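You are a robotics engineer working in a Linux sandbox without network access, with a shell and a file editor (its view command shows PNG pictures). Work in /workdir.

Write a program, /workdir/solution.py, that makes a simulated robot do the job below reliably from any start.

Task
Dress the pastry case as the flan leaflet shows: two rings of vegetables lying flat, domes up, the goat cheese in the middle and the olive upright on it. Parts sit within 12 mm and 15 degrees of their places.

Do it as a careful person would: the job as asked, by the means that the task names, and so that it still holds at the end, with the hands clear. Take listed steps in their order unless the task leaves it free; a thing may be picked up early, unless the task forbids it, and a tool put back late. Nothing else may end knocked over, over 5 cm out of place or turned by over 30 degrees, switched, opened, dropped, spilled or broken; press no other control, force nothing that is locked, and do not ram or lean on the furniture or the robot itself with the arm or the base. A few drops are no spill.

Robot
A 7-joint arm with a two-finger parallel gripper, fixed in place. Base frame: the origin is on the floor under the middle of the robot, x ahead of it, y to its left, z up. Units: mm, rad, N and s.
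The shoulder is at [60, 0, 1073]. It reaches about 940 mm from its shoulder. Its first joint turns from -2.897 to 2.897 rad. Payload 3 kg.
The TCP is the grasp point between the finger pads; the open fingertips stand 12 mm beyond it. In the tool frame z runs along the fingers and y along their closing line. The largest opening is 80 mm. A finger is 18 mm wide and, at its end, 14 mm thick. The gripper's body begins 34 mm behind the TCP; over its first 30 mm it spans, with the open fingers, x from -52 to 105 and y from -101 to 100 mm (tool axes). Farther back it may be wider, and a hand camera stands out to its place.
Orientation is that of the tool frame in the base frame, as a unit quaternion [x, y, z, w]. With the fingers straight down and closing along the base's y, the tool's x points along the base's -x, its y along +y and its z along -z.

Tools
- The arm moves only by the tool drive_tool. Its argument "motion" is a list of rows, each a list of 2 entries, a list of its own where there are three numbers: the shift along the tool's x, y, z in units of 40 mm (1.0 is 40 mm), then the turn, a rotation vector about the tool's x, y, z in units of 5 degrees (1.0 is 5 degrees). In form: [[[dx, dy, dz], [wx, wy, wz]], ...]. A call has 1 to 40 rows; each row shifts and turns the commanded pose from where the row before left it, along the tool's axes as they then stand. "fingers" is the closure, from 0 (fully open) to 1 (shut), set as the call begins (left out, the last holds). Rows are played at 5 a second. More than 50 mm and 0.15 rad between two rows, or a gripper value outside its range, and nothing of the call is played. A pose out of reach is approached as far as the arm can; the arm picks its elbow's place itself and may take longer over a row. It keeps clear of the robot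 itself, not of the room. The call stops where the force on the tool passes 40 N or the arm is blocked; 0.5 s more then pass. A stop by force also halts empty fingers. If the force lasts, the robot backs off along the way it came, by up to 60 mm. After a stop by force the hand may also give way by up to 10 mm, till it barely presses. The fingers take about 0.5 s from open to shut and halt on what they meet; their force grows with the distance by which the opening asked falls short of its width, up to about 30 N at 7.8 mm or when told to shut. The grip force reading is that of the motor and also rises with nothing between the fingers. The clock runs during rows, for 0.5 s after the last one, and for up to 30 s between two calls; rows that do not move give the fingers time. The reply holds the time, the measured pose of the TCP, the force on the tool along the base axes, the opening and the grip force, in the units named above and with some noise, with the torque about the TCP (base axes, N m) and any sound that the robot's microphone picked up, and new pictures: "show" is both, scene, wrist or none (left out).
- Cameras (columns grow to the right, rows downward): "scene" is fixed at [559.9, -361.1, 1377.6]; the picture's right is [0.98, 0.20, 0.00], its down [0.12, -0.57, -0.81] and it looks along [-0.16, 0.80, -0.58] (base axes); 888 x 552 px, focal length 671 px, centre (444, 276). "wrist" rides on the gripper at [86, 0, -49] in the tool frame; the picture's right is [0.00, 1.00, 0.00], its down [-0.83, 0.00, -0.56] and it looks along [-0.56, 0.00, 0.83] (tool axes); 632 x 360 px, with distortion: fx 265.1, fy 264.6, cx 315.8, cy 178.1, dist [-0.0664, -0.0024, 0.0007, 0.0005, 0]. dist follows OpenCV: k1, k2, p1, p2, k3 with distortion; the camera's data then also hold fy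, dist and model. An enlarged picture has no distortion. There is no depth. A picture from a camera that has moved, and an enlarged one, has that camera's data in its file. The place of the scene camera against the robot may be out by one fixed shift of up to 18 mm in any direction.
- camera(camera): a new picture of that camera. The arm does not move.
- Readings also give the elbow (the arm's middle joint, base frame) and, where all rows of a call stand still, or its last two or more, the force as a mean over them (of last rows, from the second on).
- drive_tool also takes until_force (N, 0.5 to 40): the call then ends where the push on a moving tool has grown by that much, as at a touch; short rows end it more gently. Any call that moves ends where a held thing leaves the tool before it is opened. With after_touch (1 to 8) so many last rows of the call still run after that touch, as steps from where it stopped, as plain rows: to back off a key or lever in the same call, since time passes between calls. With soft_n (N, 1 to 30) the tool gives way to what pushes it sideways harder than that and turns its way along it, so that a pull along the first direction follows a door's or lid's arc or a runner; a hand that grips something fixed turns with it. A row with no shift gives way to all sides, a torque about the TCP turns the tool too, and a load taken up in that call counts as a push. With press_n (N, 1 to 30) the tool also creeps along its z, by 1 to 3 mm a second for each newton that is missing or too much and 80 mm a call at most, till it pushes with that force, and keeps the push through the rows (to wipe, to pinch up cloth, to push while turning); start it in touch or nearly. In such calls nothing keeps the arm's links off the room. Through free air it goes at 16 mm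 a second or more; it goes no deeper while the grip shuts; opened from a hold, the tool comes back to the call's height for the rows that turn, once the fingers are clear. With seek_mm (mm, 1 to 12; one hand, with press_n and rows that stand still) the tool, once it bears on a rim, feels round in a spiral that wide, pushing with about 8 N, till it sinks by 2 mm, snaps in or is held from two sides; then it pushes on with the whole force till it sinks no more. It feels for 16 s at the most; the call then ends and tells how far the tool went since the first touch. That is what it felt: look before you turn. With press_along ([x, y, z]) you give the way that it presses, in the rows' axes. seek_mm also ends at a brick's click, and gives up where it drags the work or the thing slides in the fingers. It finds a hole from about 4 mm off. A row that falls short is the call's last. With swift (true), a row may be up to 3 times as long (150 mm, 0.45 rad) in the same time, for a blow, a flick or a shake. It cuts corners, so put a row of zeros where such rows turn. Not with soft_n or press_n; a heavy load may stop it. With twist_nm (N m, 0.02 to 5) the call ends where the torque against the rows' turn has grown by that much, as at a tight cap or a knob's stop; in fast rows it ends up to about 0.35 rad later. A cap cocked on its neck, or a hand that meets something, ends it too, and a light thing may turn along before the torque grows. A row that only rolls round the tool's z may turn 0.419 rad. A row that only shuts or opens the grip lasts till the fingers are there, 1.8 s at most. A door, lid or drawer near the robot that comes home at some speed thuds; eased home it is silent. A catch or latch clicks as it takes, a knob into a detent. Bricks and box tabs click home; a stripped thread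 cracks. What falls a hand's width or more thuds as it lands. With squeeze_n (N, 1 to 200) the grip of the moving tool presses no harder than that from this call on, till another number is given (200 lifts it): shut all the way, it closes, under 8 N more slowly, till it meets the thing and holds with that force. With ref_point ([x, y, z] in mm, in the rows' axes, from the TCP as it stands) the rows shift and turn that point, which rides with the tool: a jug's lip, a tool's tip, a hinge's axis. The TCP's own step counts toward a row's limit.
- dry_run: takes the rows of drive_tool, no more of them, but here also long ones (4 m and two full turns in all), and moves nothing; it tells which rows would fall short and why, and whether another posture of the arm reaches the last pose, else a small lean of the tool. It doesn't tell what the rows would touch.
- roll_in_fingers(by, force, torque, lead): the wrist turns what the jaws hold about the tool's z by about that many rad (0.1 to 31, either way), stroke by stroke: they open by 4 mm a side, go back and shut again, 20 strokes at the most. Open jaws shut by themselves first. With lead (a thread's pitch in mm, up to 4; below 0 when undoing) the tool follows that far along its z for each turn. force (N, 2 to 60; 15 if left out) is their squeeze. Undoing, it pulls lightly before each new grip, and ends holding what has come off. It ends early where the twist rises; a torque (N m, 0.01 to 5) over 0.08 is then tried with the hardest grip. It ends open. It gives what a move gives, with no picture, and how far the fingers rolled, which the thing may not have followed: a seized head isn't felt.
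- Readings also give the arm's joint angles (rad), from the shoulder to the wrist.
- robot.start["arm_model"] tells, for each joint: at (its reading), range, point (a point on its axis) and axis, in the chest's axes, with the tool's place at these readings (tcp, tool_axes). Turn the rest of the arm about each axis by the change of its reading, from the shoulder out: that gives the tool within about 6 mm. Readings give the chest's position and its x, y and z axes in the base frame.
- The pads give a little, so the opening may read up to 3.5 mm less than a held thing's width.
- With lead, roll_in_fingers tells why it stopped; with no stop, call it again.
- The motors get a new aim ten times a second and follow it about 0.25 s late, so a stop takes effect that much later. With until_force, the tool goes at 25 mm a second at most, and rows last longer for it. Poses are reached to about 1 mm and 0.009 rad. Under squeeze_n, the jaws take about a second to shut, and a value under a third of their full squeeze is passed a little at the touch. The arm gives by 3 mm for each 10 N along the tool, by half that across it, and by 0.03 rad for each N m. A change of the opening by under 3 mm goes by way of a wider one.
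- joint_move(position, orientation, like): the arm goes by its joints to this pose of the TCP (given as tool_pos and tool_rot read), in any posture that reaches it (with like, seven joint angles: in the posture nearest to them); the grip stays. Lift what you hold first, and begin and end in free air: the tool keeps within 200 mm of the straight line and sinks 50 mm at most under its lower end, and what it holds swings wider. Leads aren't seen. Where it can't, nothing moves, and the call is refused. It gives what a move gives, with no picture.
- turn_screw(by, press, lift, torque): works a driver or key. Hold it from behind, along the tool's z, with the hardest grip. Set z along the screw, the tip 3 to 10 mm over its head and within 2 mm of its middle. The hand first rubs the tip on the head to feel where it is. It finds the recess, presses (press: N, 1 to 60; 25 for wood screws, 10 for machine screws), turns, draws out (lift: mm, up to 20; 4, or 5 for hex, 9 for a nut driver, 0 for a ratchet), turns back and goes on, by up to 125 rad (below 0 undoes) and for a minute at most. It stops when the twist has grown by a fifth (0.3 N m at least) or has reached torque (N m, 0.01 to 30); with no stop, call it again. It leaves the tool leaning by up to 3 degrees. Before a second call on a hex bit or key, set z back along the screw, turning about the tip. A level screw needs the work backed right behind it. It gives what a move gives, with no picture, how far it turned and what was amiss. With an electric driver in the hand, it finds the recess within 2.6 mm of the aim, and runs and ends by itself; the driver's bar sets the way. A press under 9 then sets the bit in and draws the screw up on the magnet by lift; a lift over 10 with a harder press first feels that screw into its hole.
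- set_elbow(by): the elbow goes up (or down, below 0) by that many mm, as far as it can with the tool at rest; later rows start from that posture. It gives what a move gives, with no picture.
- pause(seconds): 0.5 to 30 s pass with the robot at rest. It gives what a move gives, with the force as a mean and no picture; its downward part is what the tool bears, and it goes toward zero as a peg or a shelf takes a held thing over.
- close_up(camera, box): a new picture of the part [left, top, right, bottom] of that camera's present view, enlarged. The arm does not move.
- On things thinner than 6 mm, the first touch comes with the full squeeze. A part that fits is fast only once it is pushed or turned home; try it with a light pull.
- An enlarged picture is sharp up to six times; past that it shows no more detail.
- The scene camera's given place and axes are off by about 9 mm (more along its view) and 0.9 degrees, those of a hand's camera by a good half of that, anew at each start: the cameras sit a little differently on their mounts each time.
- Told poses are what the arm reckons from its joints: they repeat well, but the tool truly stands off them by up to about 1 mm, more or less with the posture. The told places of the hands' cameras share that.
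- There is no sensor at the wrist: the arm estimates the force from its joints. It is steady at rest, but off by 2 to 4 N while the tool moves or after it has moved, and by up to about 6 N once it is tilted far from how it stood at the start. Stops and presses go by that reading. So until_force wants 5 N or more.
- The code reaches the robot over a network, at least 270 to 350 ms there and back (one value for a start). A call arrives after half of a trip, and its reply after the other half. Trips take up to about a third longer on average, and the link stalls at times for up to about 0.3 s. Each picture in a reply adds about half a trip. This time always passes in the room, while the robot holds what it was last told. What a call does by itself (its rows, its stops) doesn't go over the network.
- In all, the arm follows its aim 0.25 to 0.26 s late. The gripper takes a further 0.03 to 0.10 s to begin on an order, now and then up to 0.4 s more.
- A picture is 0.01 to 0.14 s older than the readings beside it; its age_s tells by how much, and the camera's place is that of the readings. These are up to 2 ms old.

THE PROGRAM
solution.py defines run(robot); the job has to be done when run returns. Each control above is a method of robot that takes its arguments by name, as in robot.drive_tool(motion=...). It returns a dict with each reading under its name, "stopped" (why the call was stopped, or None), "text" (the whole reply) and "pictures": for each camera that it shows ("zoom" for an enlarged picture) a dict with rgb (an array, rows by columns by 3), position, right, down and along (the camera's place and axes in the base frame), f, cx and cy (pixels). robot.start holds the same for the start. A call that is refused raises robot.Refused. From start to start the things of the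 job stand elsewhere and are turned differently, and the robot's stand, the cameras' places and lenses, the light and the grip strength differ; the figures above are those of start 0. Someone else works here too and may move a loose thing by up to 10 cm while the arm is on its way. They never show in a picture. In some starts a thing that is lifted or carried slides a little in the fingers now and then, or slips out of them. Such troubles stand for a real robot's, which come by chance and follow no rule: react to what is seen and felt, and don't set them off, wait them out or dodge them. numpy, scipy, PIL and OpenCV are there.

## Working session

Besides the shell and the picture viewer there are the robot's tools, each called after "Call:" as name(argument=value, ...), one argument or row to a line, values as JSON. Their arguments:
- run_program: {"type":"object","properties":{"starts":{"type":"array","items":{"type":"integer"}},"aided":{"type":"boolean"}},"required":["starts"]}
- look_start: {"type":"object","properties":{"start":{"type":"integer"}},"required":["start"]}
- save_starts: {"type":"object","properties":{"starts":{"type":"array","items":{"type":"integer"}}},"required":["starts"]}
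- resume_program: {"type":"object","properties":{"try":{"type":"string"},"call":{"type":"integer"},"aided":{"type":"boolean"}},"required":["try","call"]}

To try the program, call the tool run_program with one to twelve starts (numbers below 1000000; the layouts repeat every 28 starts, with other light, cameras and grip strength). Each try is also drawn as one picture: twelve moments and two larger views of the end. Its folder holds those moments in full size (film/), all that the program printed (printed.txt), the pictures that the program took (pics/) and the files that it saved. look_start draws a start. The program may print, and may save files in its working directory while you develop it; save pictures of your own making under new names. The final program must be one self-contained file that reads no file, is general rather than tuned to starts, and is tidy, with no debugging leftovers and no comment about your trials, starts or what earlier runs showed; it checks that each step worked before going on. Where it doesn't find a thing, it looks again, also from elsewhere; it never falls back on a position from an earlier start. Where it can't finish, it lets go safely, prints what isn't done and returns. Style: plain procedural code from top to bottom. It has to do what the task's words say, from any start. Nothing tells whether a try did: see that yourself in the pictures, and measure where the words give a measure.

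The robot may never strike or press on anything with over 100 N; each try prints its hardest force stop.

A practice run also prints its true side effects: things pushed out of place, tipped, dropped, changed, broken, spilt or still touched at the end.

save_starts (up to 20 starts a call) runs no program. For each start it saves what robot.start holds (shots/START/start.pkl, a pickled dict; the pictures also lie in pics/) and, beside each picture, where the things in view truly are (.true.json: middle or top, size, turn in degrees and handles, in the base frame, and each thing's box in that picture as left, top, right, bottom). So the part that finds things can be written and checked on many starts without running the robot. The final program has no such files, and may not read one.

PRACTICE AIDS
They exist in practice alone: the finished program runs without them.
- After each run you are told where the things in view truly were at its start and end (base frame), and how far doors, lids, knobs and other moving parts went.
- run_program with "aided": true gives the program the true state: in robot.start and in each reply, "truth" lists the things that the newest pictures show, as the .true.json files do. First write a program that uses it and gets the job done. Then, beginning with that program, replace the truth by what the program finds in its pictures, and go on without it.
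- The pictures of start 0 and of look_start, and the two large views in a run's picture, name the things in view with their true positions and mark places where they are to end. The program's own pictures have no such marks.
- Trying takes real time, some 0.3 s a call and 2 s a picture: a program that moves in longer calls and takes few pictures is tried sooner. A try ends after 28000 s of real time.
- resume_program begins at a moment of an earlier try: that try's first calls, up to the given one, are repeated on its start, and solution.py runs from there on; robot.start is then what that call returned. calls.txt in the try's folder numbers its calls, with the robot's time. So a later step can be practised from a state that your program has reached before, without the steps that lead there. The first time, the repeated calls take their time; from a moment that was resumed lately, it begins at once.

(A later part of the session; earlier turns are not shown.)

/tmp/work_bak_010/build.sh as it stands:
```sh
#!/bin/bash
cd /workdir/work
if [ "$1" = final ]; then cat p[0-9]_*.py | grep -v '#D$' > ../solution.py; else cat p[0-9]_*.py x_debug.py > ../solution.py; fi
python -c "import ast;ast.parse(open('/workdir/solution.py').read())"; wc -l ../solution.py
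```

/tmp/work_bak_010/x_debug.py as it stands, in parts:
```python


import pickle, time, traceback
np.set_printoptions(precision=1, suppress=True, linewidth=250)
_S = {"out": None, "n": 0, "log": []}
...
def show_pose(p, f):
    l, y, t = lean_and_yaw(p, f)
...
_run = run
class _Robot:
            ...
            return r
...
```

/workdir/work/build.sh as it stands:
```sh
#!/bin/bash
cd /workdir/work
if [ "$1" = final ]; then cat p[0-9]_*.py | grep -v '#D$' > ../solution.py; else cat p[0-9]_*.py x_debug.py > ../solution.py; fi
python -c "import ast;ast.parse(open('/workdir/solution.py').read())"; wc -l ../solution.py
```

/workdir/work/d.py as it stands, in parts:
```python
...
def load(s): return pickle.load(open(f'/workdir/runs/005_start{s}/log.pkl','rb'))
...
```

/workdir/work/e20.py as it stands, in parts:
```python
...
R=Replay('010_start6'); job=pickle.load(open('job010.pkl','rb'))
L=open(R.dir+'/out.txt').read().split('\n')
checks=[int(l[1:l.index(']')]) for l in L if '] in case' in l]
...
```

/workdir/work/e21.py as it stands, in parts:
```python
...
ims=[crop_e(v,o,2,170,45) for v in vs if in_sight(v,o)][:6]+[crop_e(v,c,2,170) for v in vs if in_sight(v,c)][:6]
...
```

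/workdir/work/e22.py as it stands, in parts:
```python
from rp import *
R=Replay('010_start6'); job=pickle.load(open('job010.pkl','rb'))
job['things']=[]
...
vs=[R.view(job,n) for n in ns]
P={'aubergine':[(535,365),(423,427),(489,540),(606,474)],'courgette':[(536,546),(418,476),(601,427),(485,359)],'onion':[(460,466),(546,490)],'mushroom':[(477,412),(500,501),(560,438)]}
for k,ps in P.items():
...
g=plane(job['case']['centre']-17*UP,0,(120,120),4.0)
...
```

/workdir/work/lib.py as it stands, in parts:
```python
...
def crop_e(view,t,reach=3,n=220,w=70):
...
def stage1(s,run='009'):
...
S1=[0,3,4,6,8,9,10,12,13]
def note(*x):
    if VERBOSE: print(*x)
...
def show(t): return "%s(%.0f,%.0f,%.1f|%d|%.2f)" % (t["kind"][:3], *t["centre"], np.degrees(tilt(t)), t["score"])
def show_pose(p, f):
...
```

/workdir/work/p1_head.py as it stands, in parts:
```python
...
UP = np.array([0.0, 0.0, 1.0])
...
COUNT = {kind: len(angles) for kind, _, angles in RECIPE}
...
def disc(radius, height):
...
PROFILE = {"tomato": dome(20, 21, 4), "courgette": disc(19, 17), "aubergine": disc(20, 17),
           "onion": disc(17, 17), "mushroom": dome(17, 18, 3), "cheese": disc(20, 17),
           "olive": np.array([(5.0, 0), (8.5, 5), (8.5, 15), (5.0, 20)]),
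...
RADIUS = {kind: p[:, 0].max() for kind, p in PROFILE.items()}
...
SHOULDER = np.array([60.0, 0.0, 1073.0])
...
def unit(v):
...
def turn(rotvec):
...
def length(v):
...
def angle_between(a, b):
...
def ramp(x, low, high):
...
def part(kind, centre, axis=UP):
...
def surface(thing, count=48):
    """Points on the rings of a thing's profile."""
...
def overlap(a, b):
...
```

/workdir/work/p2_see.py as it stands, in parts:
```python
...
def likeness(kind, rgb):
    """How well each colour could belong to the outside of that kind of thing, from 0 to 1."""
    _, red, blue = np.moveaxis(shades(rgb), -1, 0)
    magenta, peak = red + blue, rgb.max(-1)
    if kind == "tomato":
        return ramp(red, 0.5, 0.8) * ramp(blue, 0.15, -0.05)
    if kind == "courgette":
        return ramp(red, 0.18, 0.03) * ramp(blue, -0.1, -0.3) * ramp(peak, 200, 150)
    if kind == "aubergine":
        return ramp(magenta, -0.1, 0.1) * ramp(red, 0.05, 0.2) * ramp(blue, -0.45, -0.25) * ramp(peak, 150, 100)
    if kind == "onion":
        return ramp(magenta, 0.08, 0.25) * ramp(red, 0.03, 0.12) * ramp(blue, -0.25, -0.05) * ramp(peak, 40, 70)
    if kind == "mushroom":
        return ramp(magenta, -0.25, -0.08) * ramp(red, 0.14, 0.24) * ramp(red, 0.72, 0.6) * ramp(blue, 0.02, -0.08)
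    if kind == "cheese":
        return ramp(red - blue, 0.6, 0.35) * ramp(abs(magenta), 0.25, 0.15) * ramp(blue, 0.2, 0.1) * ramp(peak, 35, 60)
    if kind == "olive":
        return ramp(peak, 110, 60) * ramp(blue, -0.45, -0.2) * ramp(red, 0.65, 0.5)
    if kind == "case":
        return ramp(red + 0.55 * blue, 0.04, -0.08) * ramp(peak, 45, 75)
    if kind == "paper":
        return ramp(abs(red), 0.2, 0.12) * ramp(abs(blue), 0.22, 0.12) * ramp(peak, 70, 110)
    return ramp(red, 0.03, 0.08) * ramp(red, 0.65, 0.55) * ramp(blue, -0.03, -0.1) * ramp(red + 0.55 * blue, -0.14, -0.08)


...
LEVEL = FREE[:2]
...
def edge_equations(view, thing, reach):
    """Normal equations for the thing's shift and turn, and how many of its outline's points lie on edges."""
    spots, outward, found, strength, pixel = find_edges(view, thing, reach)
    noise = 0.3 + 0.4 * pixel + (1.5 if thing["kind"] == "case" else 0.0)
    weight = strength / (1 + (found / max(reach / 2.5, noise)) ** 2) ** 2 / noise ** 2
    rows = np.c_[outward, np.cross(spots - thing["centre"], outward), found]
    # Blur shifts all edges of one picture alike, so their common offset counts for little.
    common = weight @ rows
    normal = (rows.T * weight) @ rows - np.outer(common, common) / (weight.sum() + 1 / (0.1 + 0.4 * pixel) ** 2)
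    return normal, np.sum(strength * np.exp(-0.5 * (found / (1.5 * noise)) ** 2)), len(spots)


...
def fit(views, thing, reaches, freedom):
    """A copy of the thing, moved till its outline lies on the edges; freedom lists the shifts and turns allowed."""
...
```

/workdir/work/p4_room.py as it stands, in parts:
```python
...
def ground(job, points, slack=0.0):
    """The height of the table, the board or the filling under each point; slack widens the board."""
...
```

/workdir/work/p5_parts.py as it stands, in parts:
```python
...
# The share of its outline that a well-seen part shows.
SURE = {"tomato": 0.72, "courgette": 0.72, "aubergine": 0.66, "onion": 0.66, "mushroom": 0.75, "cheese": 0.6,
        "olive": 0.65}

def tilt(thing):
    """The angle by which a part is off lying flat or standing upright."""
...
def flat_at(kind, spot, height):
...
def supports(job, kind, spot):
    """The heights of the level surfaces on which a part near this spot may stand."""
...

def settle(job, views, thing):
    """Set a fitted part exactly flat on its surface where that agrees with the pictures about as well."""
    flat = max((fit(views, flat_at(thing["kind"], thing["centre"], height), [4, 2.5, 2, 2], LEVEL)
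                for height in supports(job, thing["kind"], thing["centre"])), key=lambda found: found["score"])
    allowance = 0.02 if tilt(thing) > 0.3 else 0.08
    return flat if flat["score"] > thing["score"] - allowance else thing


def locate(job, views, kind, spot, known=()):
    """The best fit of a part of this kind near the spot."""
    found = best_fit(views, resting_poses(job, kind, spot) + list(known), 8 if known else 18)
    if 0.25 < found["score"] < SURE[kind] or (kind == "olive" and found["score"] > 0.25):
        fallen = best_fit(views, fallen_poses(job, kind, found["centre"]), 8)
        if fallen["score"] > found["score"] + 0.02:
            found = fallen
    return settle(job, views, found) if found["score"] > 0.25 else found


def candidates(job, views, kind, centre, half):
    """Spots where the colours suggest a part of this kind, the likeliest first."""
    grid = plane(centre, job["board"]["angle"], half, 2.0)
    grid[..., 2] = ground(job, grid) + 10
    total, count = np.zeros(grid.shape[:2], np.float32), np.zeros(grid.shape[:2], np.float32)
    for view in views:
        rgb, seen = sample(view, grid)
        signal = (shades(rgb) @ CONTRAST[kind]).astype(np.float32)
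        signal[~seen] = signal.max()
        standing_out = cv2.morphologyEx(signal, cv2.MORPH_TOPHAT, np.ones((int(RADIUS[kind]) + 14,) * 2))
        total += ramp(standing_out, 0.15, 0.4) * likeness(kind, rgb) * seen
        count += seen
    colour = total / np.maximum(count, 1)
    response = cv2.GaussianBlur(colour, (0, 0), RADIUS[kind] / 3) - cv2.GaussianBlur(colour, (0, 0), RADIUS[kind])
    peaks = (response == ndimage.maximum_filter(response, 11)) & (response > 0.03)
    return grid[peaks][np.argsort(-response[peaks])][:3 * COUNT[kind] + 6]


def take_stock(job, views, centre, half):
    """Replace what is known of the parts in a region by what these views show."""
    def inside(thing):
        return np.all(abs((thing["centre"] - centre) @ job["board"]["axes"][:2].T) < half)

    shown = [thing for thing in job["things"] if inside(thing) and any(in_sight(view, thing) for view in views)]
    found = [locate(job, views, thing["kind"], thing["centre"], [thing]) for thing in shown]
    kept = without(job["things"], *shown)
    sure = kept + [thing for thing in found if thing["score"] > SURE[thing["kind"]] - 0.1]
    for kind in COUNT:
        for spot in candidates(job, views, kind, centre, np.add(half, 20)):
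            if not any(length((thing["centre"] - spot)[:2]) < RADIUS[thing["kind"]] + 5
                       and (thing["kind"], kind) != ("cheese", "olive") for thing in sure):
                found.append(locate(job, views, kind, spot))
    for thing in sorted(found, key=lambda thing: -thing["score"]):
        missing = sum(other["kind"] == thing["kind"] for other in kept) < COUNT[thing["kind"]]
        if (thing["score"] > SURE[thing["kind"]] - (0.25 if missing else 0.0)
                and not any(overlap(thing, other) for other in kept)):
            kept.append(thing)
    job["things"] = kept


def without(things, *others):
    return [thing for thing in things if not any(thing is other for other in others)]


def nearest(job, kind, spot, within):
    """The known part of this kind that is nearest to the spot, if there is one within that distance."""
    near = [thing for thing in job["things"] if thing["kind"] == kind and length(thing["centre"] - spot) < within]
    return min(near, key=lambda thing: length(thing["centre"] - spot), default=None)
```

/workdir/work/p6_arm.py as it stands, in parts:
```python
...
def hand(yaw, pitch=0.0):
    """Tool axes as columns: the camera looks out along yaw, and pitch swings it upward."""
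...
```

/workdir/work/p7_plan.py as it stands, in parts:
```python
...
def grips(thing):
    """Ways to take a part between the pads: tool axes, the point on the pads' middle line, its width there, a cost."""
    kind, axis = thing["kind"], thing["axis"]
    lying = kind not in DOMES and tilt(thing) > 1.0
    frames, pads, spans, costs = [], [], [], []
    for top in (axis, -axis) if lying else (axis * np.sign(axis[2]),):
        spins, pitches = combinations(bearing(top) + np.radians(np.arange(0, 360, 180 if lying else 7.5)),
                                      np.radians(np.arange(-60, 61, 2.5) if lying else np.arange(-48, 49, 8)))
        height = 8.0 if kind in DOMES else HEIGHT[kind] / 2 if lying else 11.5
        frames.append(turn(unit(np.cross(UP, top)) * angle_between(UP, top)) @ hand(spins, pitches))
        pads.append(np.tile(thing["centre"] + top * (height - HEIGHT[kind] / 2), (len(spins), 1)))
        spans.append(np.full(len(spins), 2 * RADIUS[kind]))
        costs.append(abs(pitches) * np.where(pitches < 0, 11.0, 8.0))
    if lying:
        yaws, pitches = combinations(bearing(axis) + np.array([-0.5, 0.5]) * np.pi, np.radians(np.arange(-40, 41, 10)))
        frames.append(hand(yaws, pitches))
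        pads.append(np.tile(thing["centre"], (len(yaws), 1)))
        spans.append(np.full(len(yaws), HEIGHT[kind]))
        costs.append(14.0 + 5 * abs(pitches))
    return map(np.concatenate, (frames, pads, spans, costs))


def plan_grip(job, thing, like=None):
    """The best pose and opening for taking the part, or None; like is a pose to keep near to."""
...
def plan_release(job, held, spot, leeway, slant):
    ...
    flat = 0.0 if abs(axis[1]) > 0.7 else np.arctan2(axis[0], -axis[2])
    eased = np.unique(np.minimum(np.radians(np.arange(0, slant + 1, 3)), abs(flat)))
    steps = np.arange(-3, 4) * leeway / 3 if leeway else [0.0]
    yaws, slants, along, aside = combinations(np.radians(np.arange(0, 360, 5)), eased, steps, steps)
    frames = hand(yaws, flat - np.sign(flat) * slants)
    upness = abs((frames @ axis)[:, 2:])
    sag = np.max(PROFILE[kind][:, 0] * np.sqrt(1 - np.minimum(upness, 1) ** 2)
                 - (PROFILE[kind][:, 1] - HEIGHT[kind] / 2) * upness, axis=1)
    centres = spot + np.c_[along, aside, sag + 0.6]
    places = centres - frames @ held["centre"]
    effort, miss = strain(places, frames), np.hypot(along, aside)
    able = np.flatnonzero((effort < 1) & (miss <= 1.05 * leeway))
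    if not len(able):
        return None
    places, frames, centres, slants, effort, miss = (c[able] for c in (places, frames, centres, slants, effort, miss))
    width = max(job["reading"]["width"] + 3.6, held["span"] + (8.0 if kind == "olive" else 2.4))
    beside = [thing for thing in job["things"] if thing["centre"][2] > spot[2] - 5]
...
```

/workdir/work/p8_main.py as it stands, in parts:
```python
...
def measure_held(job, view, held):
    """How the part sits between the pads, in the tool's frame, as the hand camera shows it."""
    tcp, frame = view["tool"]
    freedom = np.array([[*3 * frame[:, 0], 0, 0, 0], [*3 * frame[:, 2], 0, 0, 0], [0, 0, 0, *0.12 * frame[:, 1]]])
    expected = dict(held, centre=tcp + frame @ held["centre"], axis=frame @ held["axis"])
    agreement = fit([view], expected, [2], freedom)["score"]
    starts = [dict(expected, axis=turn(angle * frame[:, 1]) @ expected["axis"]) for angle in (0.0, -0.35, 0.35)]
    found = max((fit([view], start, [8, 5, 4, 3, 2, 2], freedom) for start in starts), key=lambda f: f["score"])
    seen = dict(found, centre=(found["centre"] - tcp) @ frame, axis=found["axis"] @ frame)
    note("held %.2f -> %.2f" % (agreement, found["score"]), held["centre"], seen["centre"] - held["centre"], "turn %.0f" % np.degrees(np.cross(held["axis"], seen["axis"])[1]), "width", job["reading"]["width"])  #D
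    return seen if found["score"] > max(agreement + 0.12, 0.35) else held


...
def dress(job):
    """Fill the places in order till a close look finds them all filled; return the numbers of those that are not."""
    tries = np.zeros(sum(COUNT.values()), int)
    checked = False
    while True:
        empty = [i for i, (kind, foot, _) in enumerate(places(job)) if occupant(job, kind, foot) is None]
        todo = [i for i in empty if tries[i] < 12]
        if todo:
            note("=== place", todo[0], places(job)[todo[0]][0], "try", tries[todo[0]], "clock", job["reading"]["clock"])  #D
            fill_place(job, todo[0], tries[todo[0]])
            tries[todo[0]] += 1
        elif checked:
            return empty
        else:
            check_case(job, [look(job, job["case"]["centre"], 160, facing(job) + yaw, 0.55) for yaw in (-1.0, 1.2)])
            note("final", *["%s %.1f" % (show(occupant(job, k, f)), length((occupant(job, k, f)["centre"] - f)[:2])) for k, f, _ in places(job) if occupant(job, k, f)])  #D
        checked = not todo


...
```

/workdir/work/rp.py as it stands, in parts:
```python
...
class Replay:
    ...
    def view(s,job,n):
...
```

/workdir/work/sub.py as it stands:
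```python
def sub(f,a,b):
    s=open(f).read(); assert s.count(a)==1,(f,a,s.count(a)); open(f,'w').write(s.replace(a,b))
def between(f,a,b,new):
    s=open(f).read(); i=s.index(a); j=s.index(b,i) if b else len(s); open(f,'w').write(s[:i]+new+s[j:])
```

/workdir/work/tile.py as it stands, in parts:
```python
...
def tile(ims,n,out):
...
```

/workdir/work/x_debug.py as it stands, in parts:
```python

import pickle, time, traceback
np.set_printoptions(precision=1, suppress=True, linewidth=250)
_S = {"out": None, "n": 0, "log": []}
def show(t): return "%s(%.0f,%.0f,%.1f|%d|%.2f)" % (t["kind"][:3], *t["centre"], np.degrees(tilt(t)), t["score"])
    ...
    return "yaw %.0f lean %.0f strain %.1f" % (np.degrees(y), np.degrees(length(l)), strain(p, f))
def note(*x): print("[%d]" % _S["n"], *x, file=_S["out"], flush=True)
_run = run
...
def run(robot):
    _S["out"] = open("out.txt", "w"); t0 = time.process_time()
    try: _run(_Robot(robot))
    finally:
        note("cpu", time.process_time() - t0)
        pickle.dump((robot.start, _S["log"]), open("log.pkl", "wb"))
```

```bash
cd /workdir/work && python - <<'EOF'
from sub import *
sub('p2_see.py','''        return ramp(magenta, -0.1, 0.1) * ramp(red, 0.05, 0.2) * ramp(blue, -0.45, -0.25) * ramp(peak, 150, 100)
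''','''        purple = ramp(magenta, -0.1, 0.1) * ramp(red, 0.05, 0.2) * ramp(blue, -0.45, -0.25)
        mirrored_filling = ramp(red, -0.02, 0.05) * ramp(red, 0.26, 0.18) * ramp(blue, -0.58, -0.46)
        return np.maximum(purple, 0.7 * mirrored_filling) * ramp(peak, 150, 100)
''')
sub('p1_head.py','"cheese": disc(20, 17)','"cheese": disc(20, 16)')
EOF
python e22.py | head -4; python e21.py | head -1
cat > e23.py <<'EOF'
# in-hand fits of run 010
from rp import *
import re,sys,lib
R=Replay('010_start6'); job=pickle.load(open('job010.pkl','rb')); job['things']=[]
L=open(R.dir+'/out.txt').read().split('\n'); ims=[]
for i,l in enumerate(L):
    if '] grip' in l: g=l
    if '] shut' in l: first=True
    if '] held' in l:
        n=int(l[1:l.index(']')]); k=[k for k in COUNT if k[:3]==g.split()[2][:3]][0]
        v=R.view(job,n); tcp,fr=v['tool']
        if first:
            c=np.array(re.search(r'\[([^\]]*)\] \[',l[l.index('held'):]).group(1).split(),float); first=False
            tl=int(g.split('|')[1])
            ax=UP@fr if tl<10 else None
            if ax is None: ax=np.array([0,0,-1.])
            held=dict(part(k,c,unit(ax*[1,0,1])),span=40)
        lib.VERBOSE=True; print(n,k[:3],tl,end=' '); s=measure_held(job,v,held); lib.VERBOSE=False
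        if k in('tomato','cheese','mushroom') and len(ims)<18: ims.append(crop_e(v,dict(s,centre=tcp+fr@s['centre'],axis=fr@s['axis']),2,200,60))
tile(ims,6,'t.png')
EOF
sed -i 's/, "width", job\["reading"\]\["width"\])  #D/)  #D/' p8_main.py; python e23.py | cut -c1-100
```

```text
aub 0.71 red [-0.01  0.08  0.16] blue [-0.49 -0.37 -0.21] peak [ 58.  97. 192.] like 0.47
aub 0.81 red [0.08 0.12 0.24] blue [-0.43 -0.32 -0.12] peak [ 53.  87. 133.] like 0.60
aub 0.78 red [0.08 0.12 0.27] blue [-0.42 -0.31 -0.16] peak [ 51.  84. 136.] like 0.60
aub 0.80 red [0.06 0.1  0.19] blue [-0.49 -0.4  -0.18] peak [ 52.  87. 130.] like 0.55
oli(510,450,796.5|0|0.89) che(511,448,778.6|0|0.72)
86 tom 0 held 0.52 -> 0.62 [-0.2  0.   4.5] [-1.84 -0.    3.05] turn 7
88 tom 0 held 0.58 -> 0.62 [-0.2  0.   4.5] [ 0.92 -0.   -1.18] turn 0
106 tom 0 held 0.66 -> 0.85 [-0.1  0.   4.6] [ 0.54 -0.    0.24] turn -3
108 tom 0 held 0.41 -> 0.61 [-0.1  0.   4.6] [0.21 0.   0.5 ] turn -3
124 tom 0 held 0.73 -> 0.83 [0.3 0.  5.2] [-0.23  0.   -0.01] turn -5
126 tom 0 held 0.63 -> 0.74 [0.3 0.  5.2] [ 0.13 -0.   -0.26] turn -5
142 tom 24 held 0.85 -> 0.86 [ 0.4 -0.   4.5] [ 0.3   0.   -0.43] turn -1
144 tom 24 held 0.55 -> 0.62 [ 0.4 -0.   4.5] [-2.08 -0.    3.61] turn 7
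146 tom 24 held 0.54 -> 0.63 [ 0.4 -0.   4.5] [-1.69  0.    3.09] turn 7
162 cou 0 held 0.53 -> 0.74 [-1.3  0.  11.1] [-0.33 -0.    0.08] turn -9
164 cou 0 held 0.81 -> 0.87 [-1.3  0.  11.1] [-0.7  -0.    0.32] turn -0
166 cou 0 held 0.75 -> 0.80 [-1.3  0.  11.1] [-0.67 -0.    0.33] turn -0
182 cou 0 held 0.84 -> 0.85 [-0.5  0.  11.6] [ 0.67 -0.   -0.64] turn 0
184 cou 0 held 0.85 -> 0.86 [-0.5  0.  11.6] [ 0.75  0.   -0.62] turn 1
200 cou 0 held 0.84 -> 0.84 [-0.   0.  11.6] [ 1.8   0.   -1.18] turn 0
202 cou 0 held 0.60 -> 0.62 [-0.   0.  11.6] [ 1.97  0.   -1.2 ] turn 1
218 cou 0 held 0.82 -> 0.84 [-0.1  0.  11.4] [ 2.37  0.   -1.44] turn 0
220 cou 0 held 0.60 -> 0.58 [-0.1  0.  11.4] [ 1.46 -0.   -0.38] turn 2
236 aub 19 held 0.29 -> 0.94 [-1.9  0.  10.8] [ 0.34  0.   -0.23] turn -38
238 aub 19 held 0.13 -> 0.61 [-1.9  0.  10.8] [ 0.72 -0.   -0.19] turn -37
240 aub 19 held 0.25 -> 0.90 [-1.9  0.  10.8] [ 0.72 -0.   -0.25] turn -37
279 aub 0 held 0.74 -> 0.79 [-1.   0.  11.6] [-0.08 -0.    0.43] turn -0
281 aub 0 held 0.58 -> 0.64 [-1.   0.  11.6] [-1.11 -0.    0.82] turn -2
297 aub 25 held 0.46 -> 0.52 [-0.8 -0.  12.7] [ 0.43 -0.    0.42] turn -0
299 aub 25 held 0.48 -> 0.73 [-0.8 -0.  12.7] [ 2.04  0.   -0.46] turn -0
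301 aub 25 held 0.49 -> 0.74 [-0.8 -0.  12.7] [ 1.87 -0.   -0.39] turn 1
338 aub 0 held 0.62 -> 0.61 [ 0.8  0.  11.8] [ 0.85 -0.   -0.68] turn -1
340 aub 0 held 0.64 -> 0.67 [ 0.8  0.  11.8] [ 1.13  0.   -1.05] turn 0
358 oni 7 held 0.63 -> 0.88 [ 0.6 -0.  11.5] [ 1.97  0.   -2.08] turn 4
360 oni 7 held 0.56 -> 0.78 [ 0.6 -0.  11.5] [ 1.47  0.   -1.77] turn 4
362 oni 7 held 0.58 -> 0.83 [ 0.6 -0.  11.5] [ 1.45 -0.   -1.8 ] turn 4
399 oni 0 held 0.58 -> 0.78 [ 0.2 -0.  11.7] [ 1.89 -0.   -2.18] turn 3
401 oni 0 held 0.48 -> 0.76 [ 0.2 -0.  11.7] [ 2.37 -0.   -2.6 ] turn 4
523 mus 0 held 0.76 -> 0.89 [ 0.7 -0.   6.1] [-0.32  0.   -0.24] turn -4
525 mus 0 held 0.79 -> 0.94 [ 0.7 -0.   6.1] [ 0.12 -0.   -0.64] turn -1
562 mus 0 held 0.74 -> 0.97 [-0.5 -0.   6.1] [-0.69 -0.   -0.21] turn -3
564 mus 0 held 0.73 -> 0.89 [-0.5 -0.   6.1] [-0.4  -0.   -0.33] turn -3
601 mus 0 held 0.88 -> 0.96 [-0.  -0.   5.3] [-0.06 -0.   -0.34] turn -2
603 mus 0 held 0.86 -> 0.95 [-0.  -0.   5.3] [-0.21 -0.   -0.25] turn -3
619 che 0 held 0.48 -> 0.56 [ 0.2 -0.  12.3] [-1.01 -0.    0.93] turn 1
621 che 0 held 0.59 -> 0.64 [ 0.2 -0.  12.3] [-0.73  0.    0.14] turn -2
637 cou 0 held 0.72 -> 0.85 [-2.3 -0.  12.8] [ 0.41 -0.    0.27] turn 0
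639 cou 0 held 0.72 -> 0.85 [-2.3 -0.  12.8] [ 0.44 -0.    0.21] turn 0
678 oli 88 held 0.24 -> 0.70 [-0.  -0.   7.3] [-1.47  0.    1.86] turn -23
680 oli 88 held 0.32 -> 0.82 [-0.  -0.   7.3] [-1.58 -0.    1.85] turn -23
696 oli 0 held 0.52 -> 0.73 [0.2 0.  7.4] [ 1.71  0.   -1.64] turn 16
698 oli 0 held 0.66 -> 0.75 [0.2 0.  7.4] [ 1.18  0.   -0.98] turn 2
700 oli 0 held 0.67 -> 0.81 [0.2 0.  7.4] [ 1.08  0.   -1.3 ] turn 17
```

View /workdir/work/t.png

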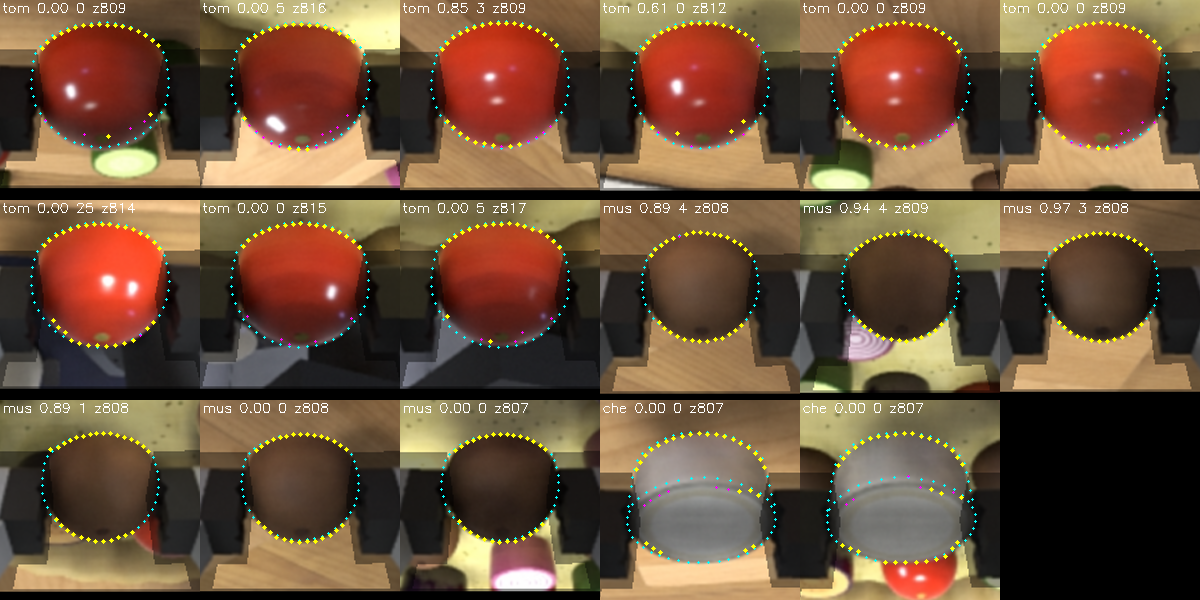

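```bash
cd /workdir/work && python - <<'EOF'
from sub import *
sub('p2_see.py','''    # Blur shifts all edges of one picture alike, so their common offset counts for little.
''','''    # Blur and sheen shift all edges of one picture alike, so their common offset counts for little.
''')
sub('p2_see.py','1 / (0.1 + 0.4 * pixel) ** 2','1 / (0.45 + 0.15 * pixel) ** 2')
sub('p8_main.py','[[*3 * frame[:, 0], 0, 0, 0], [*3 * frame[:, 2], 0, 0, 0], [0, 0, 0, *0.12 * frame[:, 1]]]','[[*2 * frame[:, 0], 0, 0, 0], [*2.5 * frame[:, 2], 0, 0, 0], [0, 0, 0, *0.12 * frame[:, 1]]]')
sub('p8_main.py','max(agreement + 0.12, 0.35)','max(1.5 * agreement, 0.35)')
sub('p7_plan.py','sag + 0.6]','sag + 1.0]')
sub('p5_parts.py','''SURE = {"tomato": 0.72, "courgette": 0.72, "aubergine": 0.66, "onion": 0.66, "mushroom": 0.75, "cheese": 0.6,
        "olive": 0.65}''','''SURE = {"tomato": 0.78, "courgette": 0.74, "aubergine": 0.7, "onion": 0.72, "mushroom": 0.76, "cheese": 0.68,
        "olive": 0.72}''')
between('p5_parts.py','def settle(','def locate(','''def settle(job, views, thing):
    """Set a fitted part exactly flat on its surface where the pictures allow it, and never below that surface."""
    flat = max((fit(views, flat_at(thing["kind"], thing["centre"], height), [4, 2.5, 2, 2], LEVEL)
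                for height in supports(job, thing["kind"], thing["centre"])), key=lambda found: found["score"])
    if flat["score"] > thing["score"] - np.interp(tilt(thing), (0.15, 0.3), (0.15, 0.02)):
        return flat
    points = surface(thing)
    return dict(thing, centre=thing["centre"] + max(np.max(ground(job, points, -2.0) - points[:, 2]), 0) * UP)


''')
sub('p5_parts.py','''def candidates(''','''def follow(job, views, thing):
    """The best fit of a known part about where it was."""
    if tilt(thing) < 0.01:
        found = fit(views, thing, [4, 3, 2], LEVEL)
        if found["score"] > SURE[thing["kind"]] + 0.05:
            return found
    return locate(job, views, thing["kind"], thing["centre"], [thing])


def candidates(''')
between('p5_parts.py','    found = [locate(job, views, thing["kind"], thing["centre"], [thing]) for','def without(','''    kept = without(job["things"], *shown)
    found = [follow(job, views, thing) for thing in shown]
    sure = kept + [thing for thing in found if thing["score"] > SURE[thing["kind"]] - 0.1]
    # A part that is seen just where it was needs less proof than a new one.
    ranked = [(thing["score"] + 0.2 * (length(thing["centre"] - old["centre"]) < 6), thing) for thing, old in zip(found, shown)]
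    for kind in COUNT:
        if sum(thing["kind"] == kind for thing in sure if any(thing is other for other in found)) >= COUNT[kind]:
            continue
        for spot in candidates(job, views, kind, centre, np.add(half, 20)):
            if not any(length((thing["centre"] - spot)[:2]) < RADIUS[thing["kind"]] + 5
                       and (thing["kind"], kind) != ("cheese", "olive") for thing in sure):
                thing = locate(job, views, kind, spot)
                ranked.append((thing["score"], thing))
                if thing["score"] > SURE[kind] + 0.05:
                    sure.append(thing)
    for proof, thing in sorted(ranked, key=lambda entry: -entry[0]):
        missing = sum(other["kind"] == thing["kind"] for other in kept) < COUNT[thing["kind"]]
        if proof > SURE[thing["kind"]] - 0.2 * missing and not any(overlap(thing, other) for other in kept):
            kept.append(thing)
    job["things"] = kept


''')
EOF
python e23.py | cut -c1-100 | awk '{print $1,$2,$5,$7,$(NF-4),$(NF-3),$(NF-2),$NF}' | paste - - - ; python e19.py 0 > o1.txt & python e19.py 1 > o2.txt; wait; cat o1.txt o2.txt
```

```text
86 tom 0.52 0.53 [-0.42 0. 2.06] 7	88 tom 0.58 0.63 0.1 -0. -0.7] -3	106 tom 0.66 0.85 [0.61 0. 0.18] -3
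108 tom 0.41 0.59 [0.46 0. 0.31] -3	124 tom 0.73 0.84 0.06 -0. -0.23] -5	126 tom 0.63 0.74 0.23 0. -0.34] -4
142 tom 0.85 0.86 0.29 -0. -0.41] -1	144 tom 0.55 0.56 [-0.08 0. 0.53] 1	146 tom 0.54 0.57 -0. 0.7 ] 1
162 cou 0.53 0.73 0.39 -0. -0.39] -10	164 cou 0.81 0.82 [-0.06 -0. -0.09] -0	166 cou 0.75 0.76 [-0.1 0. -0.05] -0
182 cou 0.84 0.84 0.61 -0. -0.64] 0	184 cou 0.85 0.87 0.65 0. -0.55] 1	200 cou 0.84 0.85 1.28 0. -0.79] 1
202 cou 0.60 0.63 0. -1. ] 1	218 cou 0.82 0.84 1.68 -0. -0.96] 1	220 cou 0.60 0.62 1.33 0. -0.39] 1
236 aub 0.29 0.94 0.5 0. -0.34] -38	238 aub 0.13 0.61 -0. -0.1 ] -37	240 aub 0.25 0.90 0.73 -0. -0.26] -37
279 aub 0.74 0.76 [0.33 0. 0.17] -0	281 aub 0.58 0.59 [-0.15 -0. 0.27] -1	297 aub 0.46 0.54 [0.44 0. 0.41] -0
299 aub 0.48 0.75 1.55 -0. -0.15] 1	301 aub 0.49 0.73 1.45 -0. -0.12] 0	338 aub 0.62 0.63 1.14 0. -0.86] 0
340 aub 0.64 0.64 0.88 -0. -0.87] 1	358 oni 0.63 0.87 0. -2. ] 4	360 oni 0.56 0.80 1.58 -0. -1.85] 4
362 oni 0.58 0.82 1.37 0. -1.75] 4	399 oni 0.58 0.77 1.45 -0. -1.86] 4	401 oni 0.48 0.77 2.01 -0. -2.37] 3
523 mus 0.76 0.88 [-0.02 -0. -0.45] -4	525 mus 0.79 0.93 [-0.01 0. -0.55] -1	562 mus 0.74 0.95 0. -0.5 ] -3
564 mus 0.73 0.88 0. -0.5 ] -3	601 mus 0.88 0.96 0.08 0. -0.43] -3	603 mus 0.86 0.94 0.07 0. -0.44] -3
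619 che 0.48 0.56 [-0.36 0. 0.45] 1	621 che 0.59 0.63 0.04 -0. -0.52] -0	637 cou 0.72 0.84 0.35 -0. 0.31] 0
639 cou 0.72 0.83 [0.32 0. 0.31] 1	678 oli 0.24 0.60 [-0.06 0. 0.91] -22	680 oli 0.32 0.71 [-0.08 -0. 0.83] -23
696 oli 0.52 0.69 0. -0.8 ] 17	698 oli 0.66 0.73 0.26 0. -0.63] 15	700 oli 0.67 0.77 0.26 0. -0.73] 17
0 20 cpu 11 err max 2.8 mean 2.4 tom 0.90-0.97 cou 0.92-0.94 aub 0.84-0.91 oni 0.73-0.87 mus 0.91-0.98 che 0.73-0.73 oli 0.82-0.82 [29, 31, 30]
4 20 cpu 10 err max 1.6 mean 1.2 tom 0.93-0.97 cou 0.83-0.90 aub 0.77-0.81 oni 0.84-0.90 mus 0.95-0.97 che 0.78-0.78 oli 0.81-0.81 [34]
8 20 cpu 8 err max 1.6 mean 0.9 tom 0.89-0.94 cou 0.90-0.95 aub 0.82-0.96 oni 0.82-0.88 mus 0.78-0.96 che 0.85-0.85 oli 0.85-0.85 [25, 25, 16, 25]
10 20 cpu 9 err max 2.1 mean 1.7 tom 0.92-0.97 cou 0.87-0.95 aub 0.84-0.89 oni 0.84-0.87 mus 0.93-0.98 che 0.77-0.77 oli 0.84-0.84 [19, 29, 24]
13 20 cpu 7 err max 1.4 mean 1.1 tom 0.87-0.97 cou 0.93-0.94 aub 0.81-0.90 oni 0.86-0.87 mus 0.95-0.99 che 0.79-0.79 oli 0.91-0.91 [35]
3 20 cpu 11 err max 2.1 mean 1.6 tom 0.89-0.99 cou 0.90-0.91 aub 0.73-0.86 oni 0.85-0.88 mus 0.95-0.97 che 0.84-0.84 oli 0.79-0.79 [25, 30, 21]
6 20 cpu 8 err max 1.3 mean 0.7 tom 0.93-0.96 cou 0.91-0.93 aub 0.80-0.87 oni 0.76-0.76 mus 0.94-0.97 che 0.78-0.78 oli 0.94-0.94 [89, 26, 21, 17, 24]
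9 20 cpu 7 err max 1.8 mean 1.3 tom 0.93-0.98 cou 0.81-0.90 aub 0.78-0.85 oni 0.84-0.89 mus 0.97-0.98 che 0.83-0.83 oli 0.93-0.93 [18, 24]
12 20 cpu 9 err max 2.5 mean 1.7 tom 0.88-0.97 cou 0.90-0.93 aub 0.80-0.91 oni 0.83-0.85 mus 0.77-0.98 che 0.81-0.81 oli 0.93-0.93 [22, 23]
```

```bash
cd /workdir/work && sed -n '/^\[66[0-9]\]/,/^\[706\]/p' ../runs/010_start6/out.txt | grep -v "in case\|stock" | cut -c1-150; cat > e24.py <<'EOF'
from rp import *
R=Replay('010_start6'); job=pickle.load(open('job010.pkl','rb')); job['things']=[]
ims=[]
for n,c,a0 in ((678,(0,0,7.3),None),(696,(.2,0,7.4),0),(700,(.2,0,7.4),0)):
    v=R.view(job,n); tcp,fr=v['tool']; F=np.array([[*2*fr[:,0],0,0,0],[*2.5*fr[:,2],0,0,0]])
    sc=[]
    for a in range(-90,90,10):
        t=fit([v],part('olive',tcp+fr@c,fr@turn([0,np.radians(a),0])@[0,0,-1]),[4,3,2,2],F); sc.append((round(t['score'],2),a,t))
    print(n,[(a,s) for s,a,_ in sc if s>.4])
    b=max(sc,key=lambda x:x[0]); ims+=[crop_e(v,b[2],2,260,36),crop_e(v,sc[9][2],2,260,36)]
tile(ims,6,'t.png')
EOF
python e24.py | sed 's/np.float64//g'
```

```text
[666] === place 19 olive try 0 clock 1495.9
[666] grip oli(483,220,758.7|85|0.87) cost 4.1 over 3.1 gap 6.0 open 6.0 yaw 35 lean 33 strain 0.0
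[670] grip oli(482,220,759.0|89|0.85) cost 3.5 over 2.7 gap 6.0 open 6.0 yaw 34 lean 29 strain 0.0
[672] grip oli(482,220,759.0|88|0.75) cost 2.8 over 2.7 gap 6.0 open 6.0 yaw 34 lean 31 strain 0.0
[676] shut 16.3 4.4 [-1.1, 0.4, -1.0]
[678] held 0.64 -> 0.83 [-0.  -0.   7.3] [-1.1  0.   2. ] turn 7 width 16.3
[678] release cost -12.1 gap 5.0 room 3.0 miss 0.0 lift 0.0 flat 51 slant 0 yaw -15 lean 51 strain 0.0
[678] release cost -12.3 gap 5.0 room 3.0 miss 0.0 lift 0.0 flat 51 slant 0 yaw 50 lean 51 strain 0.0
[678] release cost -12.3 gap 5.0 room 3.0 miss 0.0 lift 0.0 flat 51 slant 0 yaw 55 lean 51 strain 0.0
[678] release cost -12.2 gap 5.0 room 3.0 miss 0.0 lift 0.0 flat 51 slant 0 yaw 60 lean 51 strain 0.0
[678] release cost -12.1 gap 5.0 room 3.0 miss 0.0 lift 0.0 flat 51 slant 0 yaw 85 lean 51 strain 0.0
[678] release cost -12.2 gap 5.0 room 3.0 miss 0.0 lift 0.0 flat 51 slant 0 yaw 80 lean 51 strain 0.0
[678] release cost -12.2 gap 5.0 room 3.0 miss 0.0 lift 0.0 flat 51 slant 0 yaw 65 lean 51 strain 0.0
[680] held 0.88 -> 0.97 [-1.1  0.   9.3] [-0.2 -0.   0. ] turn -1 width 16.3
[681] down [0.2 0.4 0.1] [1.2, 1.5, 0.9] 16.3
[684] === place 19 olive try 1 clock 1557.2
[684] grip oli(614,187,771.6|0|0.00) cost -4.8 over 5.5 gap 6.0 open 6.0 yaw 53 lean 0 strain 0.0
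[688] grip oli(614,190,770.1|6|0.92) cost -4.6 over 3.3 gap 6.0 open 6.0 yaw 122 lean 7 strain 0.0
[690] grip oli(615,190,771.6|0|0.81) cost -6.3 over 5.5 gap 6.0 open 6.0 yaw 120 lean 0 strain 0.0
[694] shut 16.3 4.2 [0.4, 3.5, -0.2]
[696] held 0.71 -> 0.75 [0.2 0.  7.4] [ 2.7 -0.  -1.9] turn -9 width 16.3
[696] release cost -12.3 gap 5.0 room 3.0 miss 0.0 lift 0.0 flat -0 slant 0 yaw 120 lean 0 strain 0.0
[698] held 0.63 -> 0.76 [0.2 0.  7.4] [-1.3  0.   0.9] turn -5 width 16.3
[698] release cost -12.3 gap 5.0 room 3.0 miss 0.0 lift 0.0 flat 5 slant 0 yaw 120 lean 5 strain 0.0
[700] held 0.78 -> 0.79 [-1.1  0.   8.2] [ 1.2  0.  -0.9] turn -1 width 16.3
[701] down [-0.6  0.2 -0.4] [0.8, 0.8, 1.1] 16.3
[706] case cas(511,452,787.6|0|0.90) [0.5 0.1 0. ]
678 [(-90, (0.61)), (-80, (0.71)), (-70, (0.8)), (-60, (0.72)), (-50, (0.7)), (-40, (0.79)), (-30, (0.71)), (-20, (0.55)), (80, (0.46))]
696 [(-80, (0.45)), (-70, (0.59)), (-60, (0.53)), (-50, (0.5)), (-40, (0.58)), (0, (0.57)), (10, (0.66)), (20, (0.66)), (30, (0.58)), (40, (0.56)), (50, (0.67)), (60, (0.66)), (70, (0.53))]
700 [(-10, (0.49)), (0, (0.69)), (10, (0.8)), (20, (0.76)), (30, (0.67)), (40, (0.69)), (50, (0.78)), (60, (0.76)), (70, (0.64)), (80, (0.44))]
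```

View /workdir/work/t.png

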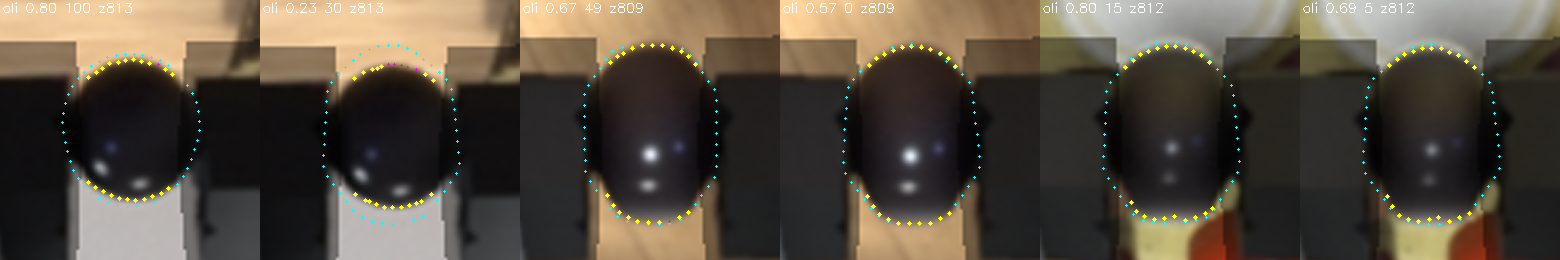

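```bash
cd /workdir/work && python - <<'EOF'
from sub import *
sub('p8_main.py','''    freedom = np.array([[*2 * frame[:, 0], 0, 0, 0], [*2.5 * frame[:, 2], 0, 0, 0], [0, 0, 0, *0.12 * frame[:, 1]]])
''','''    # The olive is too round to show how it is turned.
    swivel = frame[:, 1] * (held["kind"] != "olive")
    freedom = np.array([[*2 * frame[:, 0], 0, 0, 0], [*2.5 * frame[:, 2], 0, 0, 0], [0, 0, 0, *0.12 * swivel]])
''')
sub('p8_main.py','turn(angle * frame[:, 1]) @ expected','turn(angle * swivel) @ expected')
sub('p8_main.py','''"clock", job["reading"]["clock"])  #D
''','''"clock", job["reading"]["clock"], job=job)  #D
''')
sub('x_debug.py','''def note(*x): print(''','''def note(*x, job=None):
    if job: _S["jobs"][_S["n"]] = copy.deepcopy({k: v for k, v in job.items() if k not in ("robot", "reading")})
    print(''')
sub('x_debug.py','import pickle,','import copy, pickle,')
sub('x_debug.py','"log": []}','"log": [], "jobs": {}}')
sub('x_debug.py','''open("log.pkl", "wb"))''','''open("log.pkl", "wb")); pickle.dump(_S["jobs"], open("jobs.pkl", "wb"))''')
sub('lib.py','def note(*x):','def note(*x,job=None):')
EOF
cat > e25.py <<'EOF'
from rp import *
import lib; lib.VERBOSE=True
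R=Replay('010_start6'); job=pickle.load(open('job010.pkl','rb'))
for n,k,p in ((41,'tomato',(355,552,772)),(434,'onion',(816,397,765)),(461,'onion',(816,397,765)),(488,'onion',(816,397,765)),(134,'tomato',(232,484,768))):
    j=dict(job,things=list(job['things']),reading=R.log[n-2][2]); v=R.view(j,n); t0=time.process_time()
    take_stock(j,[v],np.array(p,float),(75,75)); t=nearest(j,k,np.array(p),25); print(n,show(t),'%.1f'%(time.process_time()-t0)); plan_grip(j,t)
EOF
python e25.py; ./build.sh
```

```text
41 tom(355,551,772.1|0|0.93) 0.2
grip tom(355,551,772.1|0|0.93) cost -4.7 over 3.0 gap 6.0 open 6.0 yaw 98 lean 0 strain 0.0
434 oni(817,397,765.7|30|0.73) 0.3
461 oni(816,397,765.3|31|0.71) 0.6
grip oni(816,397,765.3|31|0.71) cost 5.9 over 6.1 gap 6.0 open 6.0 yaw 217 lean 22 strain 1.0
488 oni(816,397,765.4|32|0.71) 0.6
134 tom(232,483,767.9|23|0.95) 0.6
grip tom(232,483,767.9|23|0.95) cost -3.7 over 2.9 gap 6.0 open 6.0 yaw 49 lean 23 strain 0.0
1310 ../solution.py
```

```bash
cd /workdir/work && sed -i 's/np.arange(-48, 49, 8)))/np.arange(-72, 73, 8)))/' p7_plan.py && python e25.py | grep oni && cat > e26.py <<'EOF'
from rp import *
import sys,lib
rng=np.random.default_rng(0)
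for s in S1[int(sys.argv[1])::2]:
    job,vs,T=stage1(s); job['things']=pickle.load(open(f'things{s}.pkl','rb')); job['failed']=[]
    job['reading']={'tool_pos':[500,400,900],'tool_rot':Rotation.from_matrix(hand(0.8)).as_quat(),'width':80}
    out=[]; t0=time.process_time()
    for t in list(job['things']):
        g=plan_grip(job,t)
        if g is None: out.append('NONE '+show(t)); continue
        rel=np.degrees(angle_between(-g['pose'][1][:,2],t['axis']*np.sign(t['axis'][2])))
        if rel>20: out.append('%s r%.0f rel %.0f %s'%(show(t),length(t['centre'][:2]-SHOULDER[:2]),rel,show_pose(*g['pose'])))
    print(s,'%.2f'%((time.process_time()-t0)/20),*out,sep='\n   ')
EOF
python e26.py 0 > o1.txt & python e26.py 1 > o2.txt; wait; cat o1.txt o2.txt
```

```text
434 oni(817,397,765.7|30|0.73) 0.3
grip oni(817,397,765.7|30|0.73) cost 5.7 over 6.2 gap 6.0 open 6.0 yaw 206 lean 29 strain 0.6
461 oni(816,397,765.3|31|0.71) 0.5
grip oni(816,397,765.3|31|0.71) cost 5.9 over 6.1 gap 6.0 open 6.0 yaw 217 lean 22 strain 1.0
488 oni(816,397,765.4|32|0.71) 0.5
grip oni(816,397,765.4|32|0.71) cost 6.6 over 5.6 gap 6.0 open 6.0 yaw 215 lean 28 strain 0.9
0
   0.80
   che(814,322,768.9|30|0.73) r820 rel 40 yaw 207 lean 16 strain 0.7
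4
   0.74
   oli(863,286,759.9|0|0.81) r853 rel 24 yaw 38 lean 24 strain 0.8
8
   0.79
   oli(569,188,759.9|0|0.85) r543 rel 32 yaw -45 lean 32 strain 0.0
10
   0.84
   cou(416,734,765.1|19|0.87) r816 rel 40 yaw 224 lean 20 strain 0.0
   che(615,526,766.4|24|0.77) r764 rel 24 yaw 44 lean 1 strain 0.2
13
   0.75
3
   0.87
   tom(437,629,769.8|30|0.89) r733 rel 24 yaw 61 lean 10 strain 0.0
6
   0.66
   oli(483,220,758.5|89|0.94) r477 rel 122 yaw 34 lean 33 strain 0.0
   cou(512,732,758.2|0|0.91) r860 rel 24 yaw 232 lean 24 strain 0.9
   aub(669,551,764.8|17|0.86) r821 rel 32 yaw 216 lean 15 strain 0.4
   aub(738,496,758.2|0|0.84) r840 rel 24 yaw 202 lean 24 strain 0.3
   oni(816,397,765.2|24|0.76) r854 rel 48 yaw 209 lean 27 strain 0.6
9
   0.90
12
   0.91
```

```bash
cd /workdir/work && ./build.sh
```

```text
1310 ../solution.py
```

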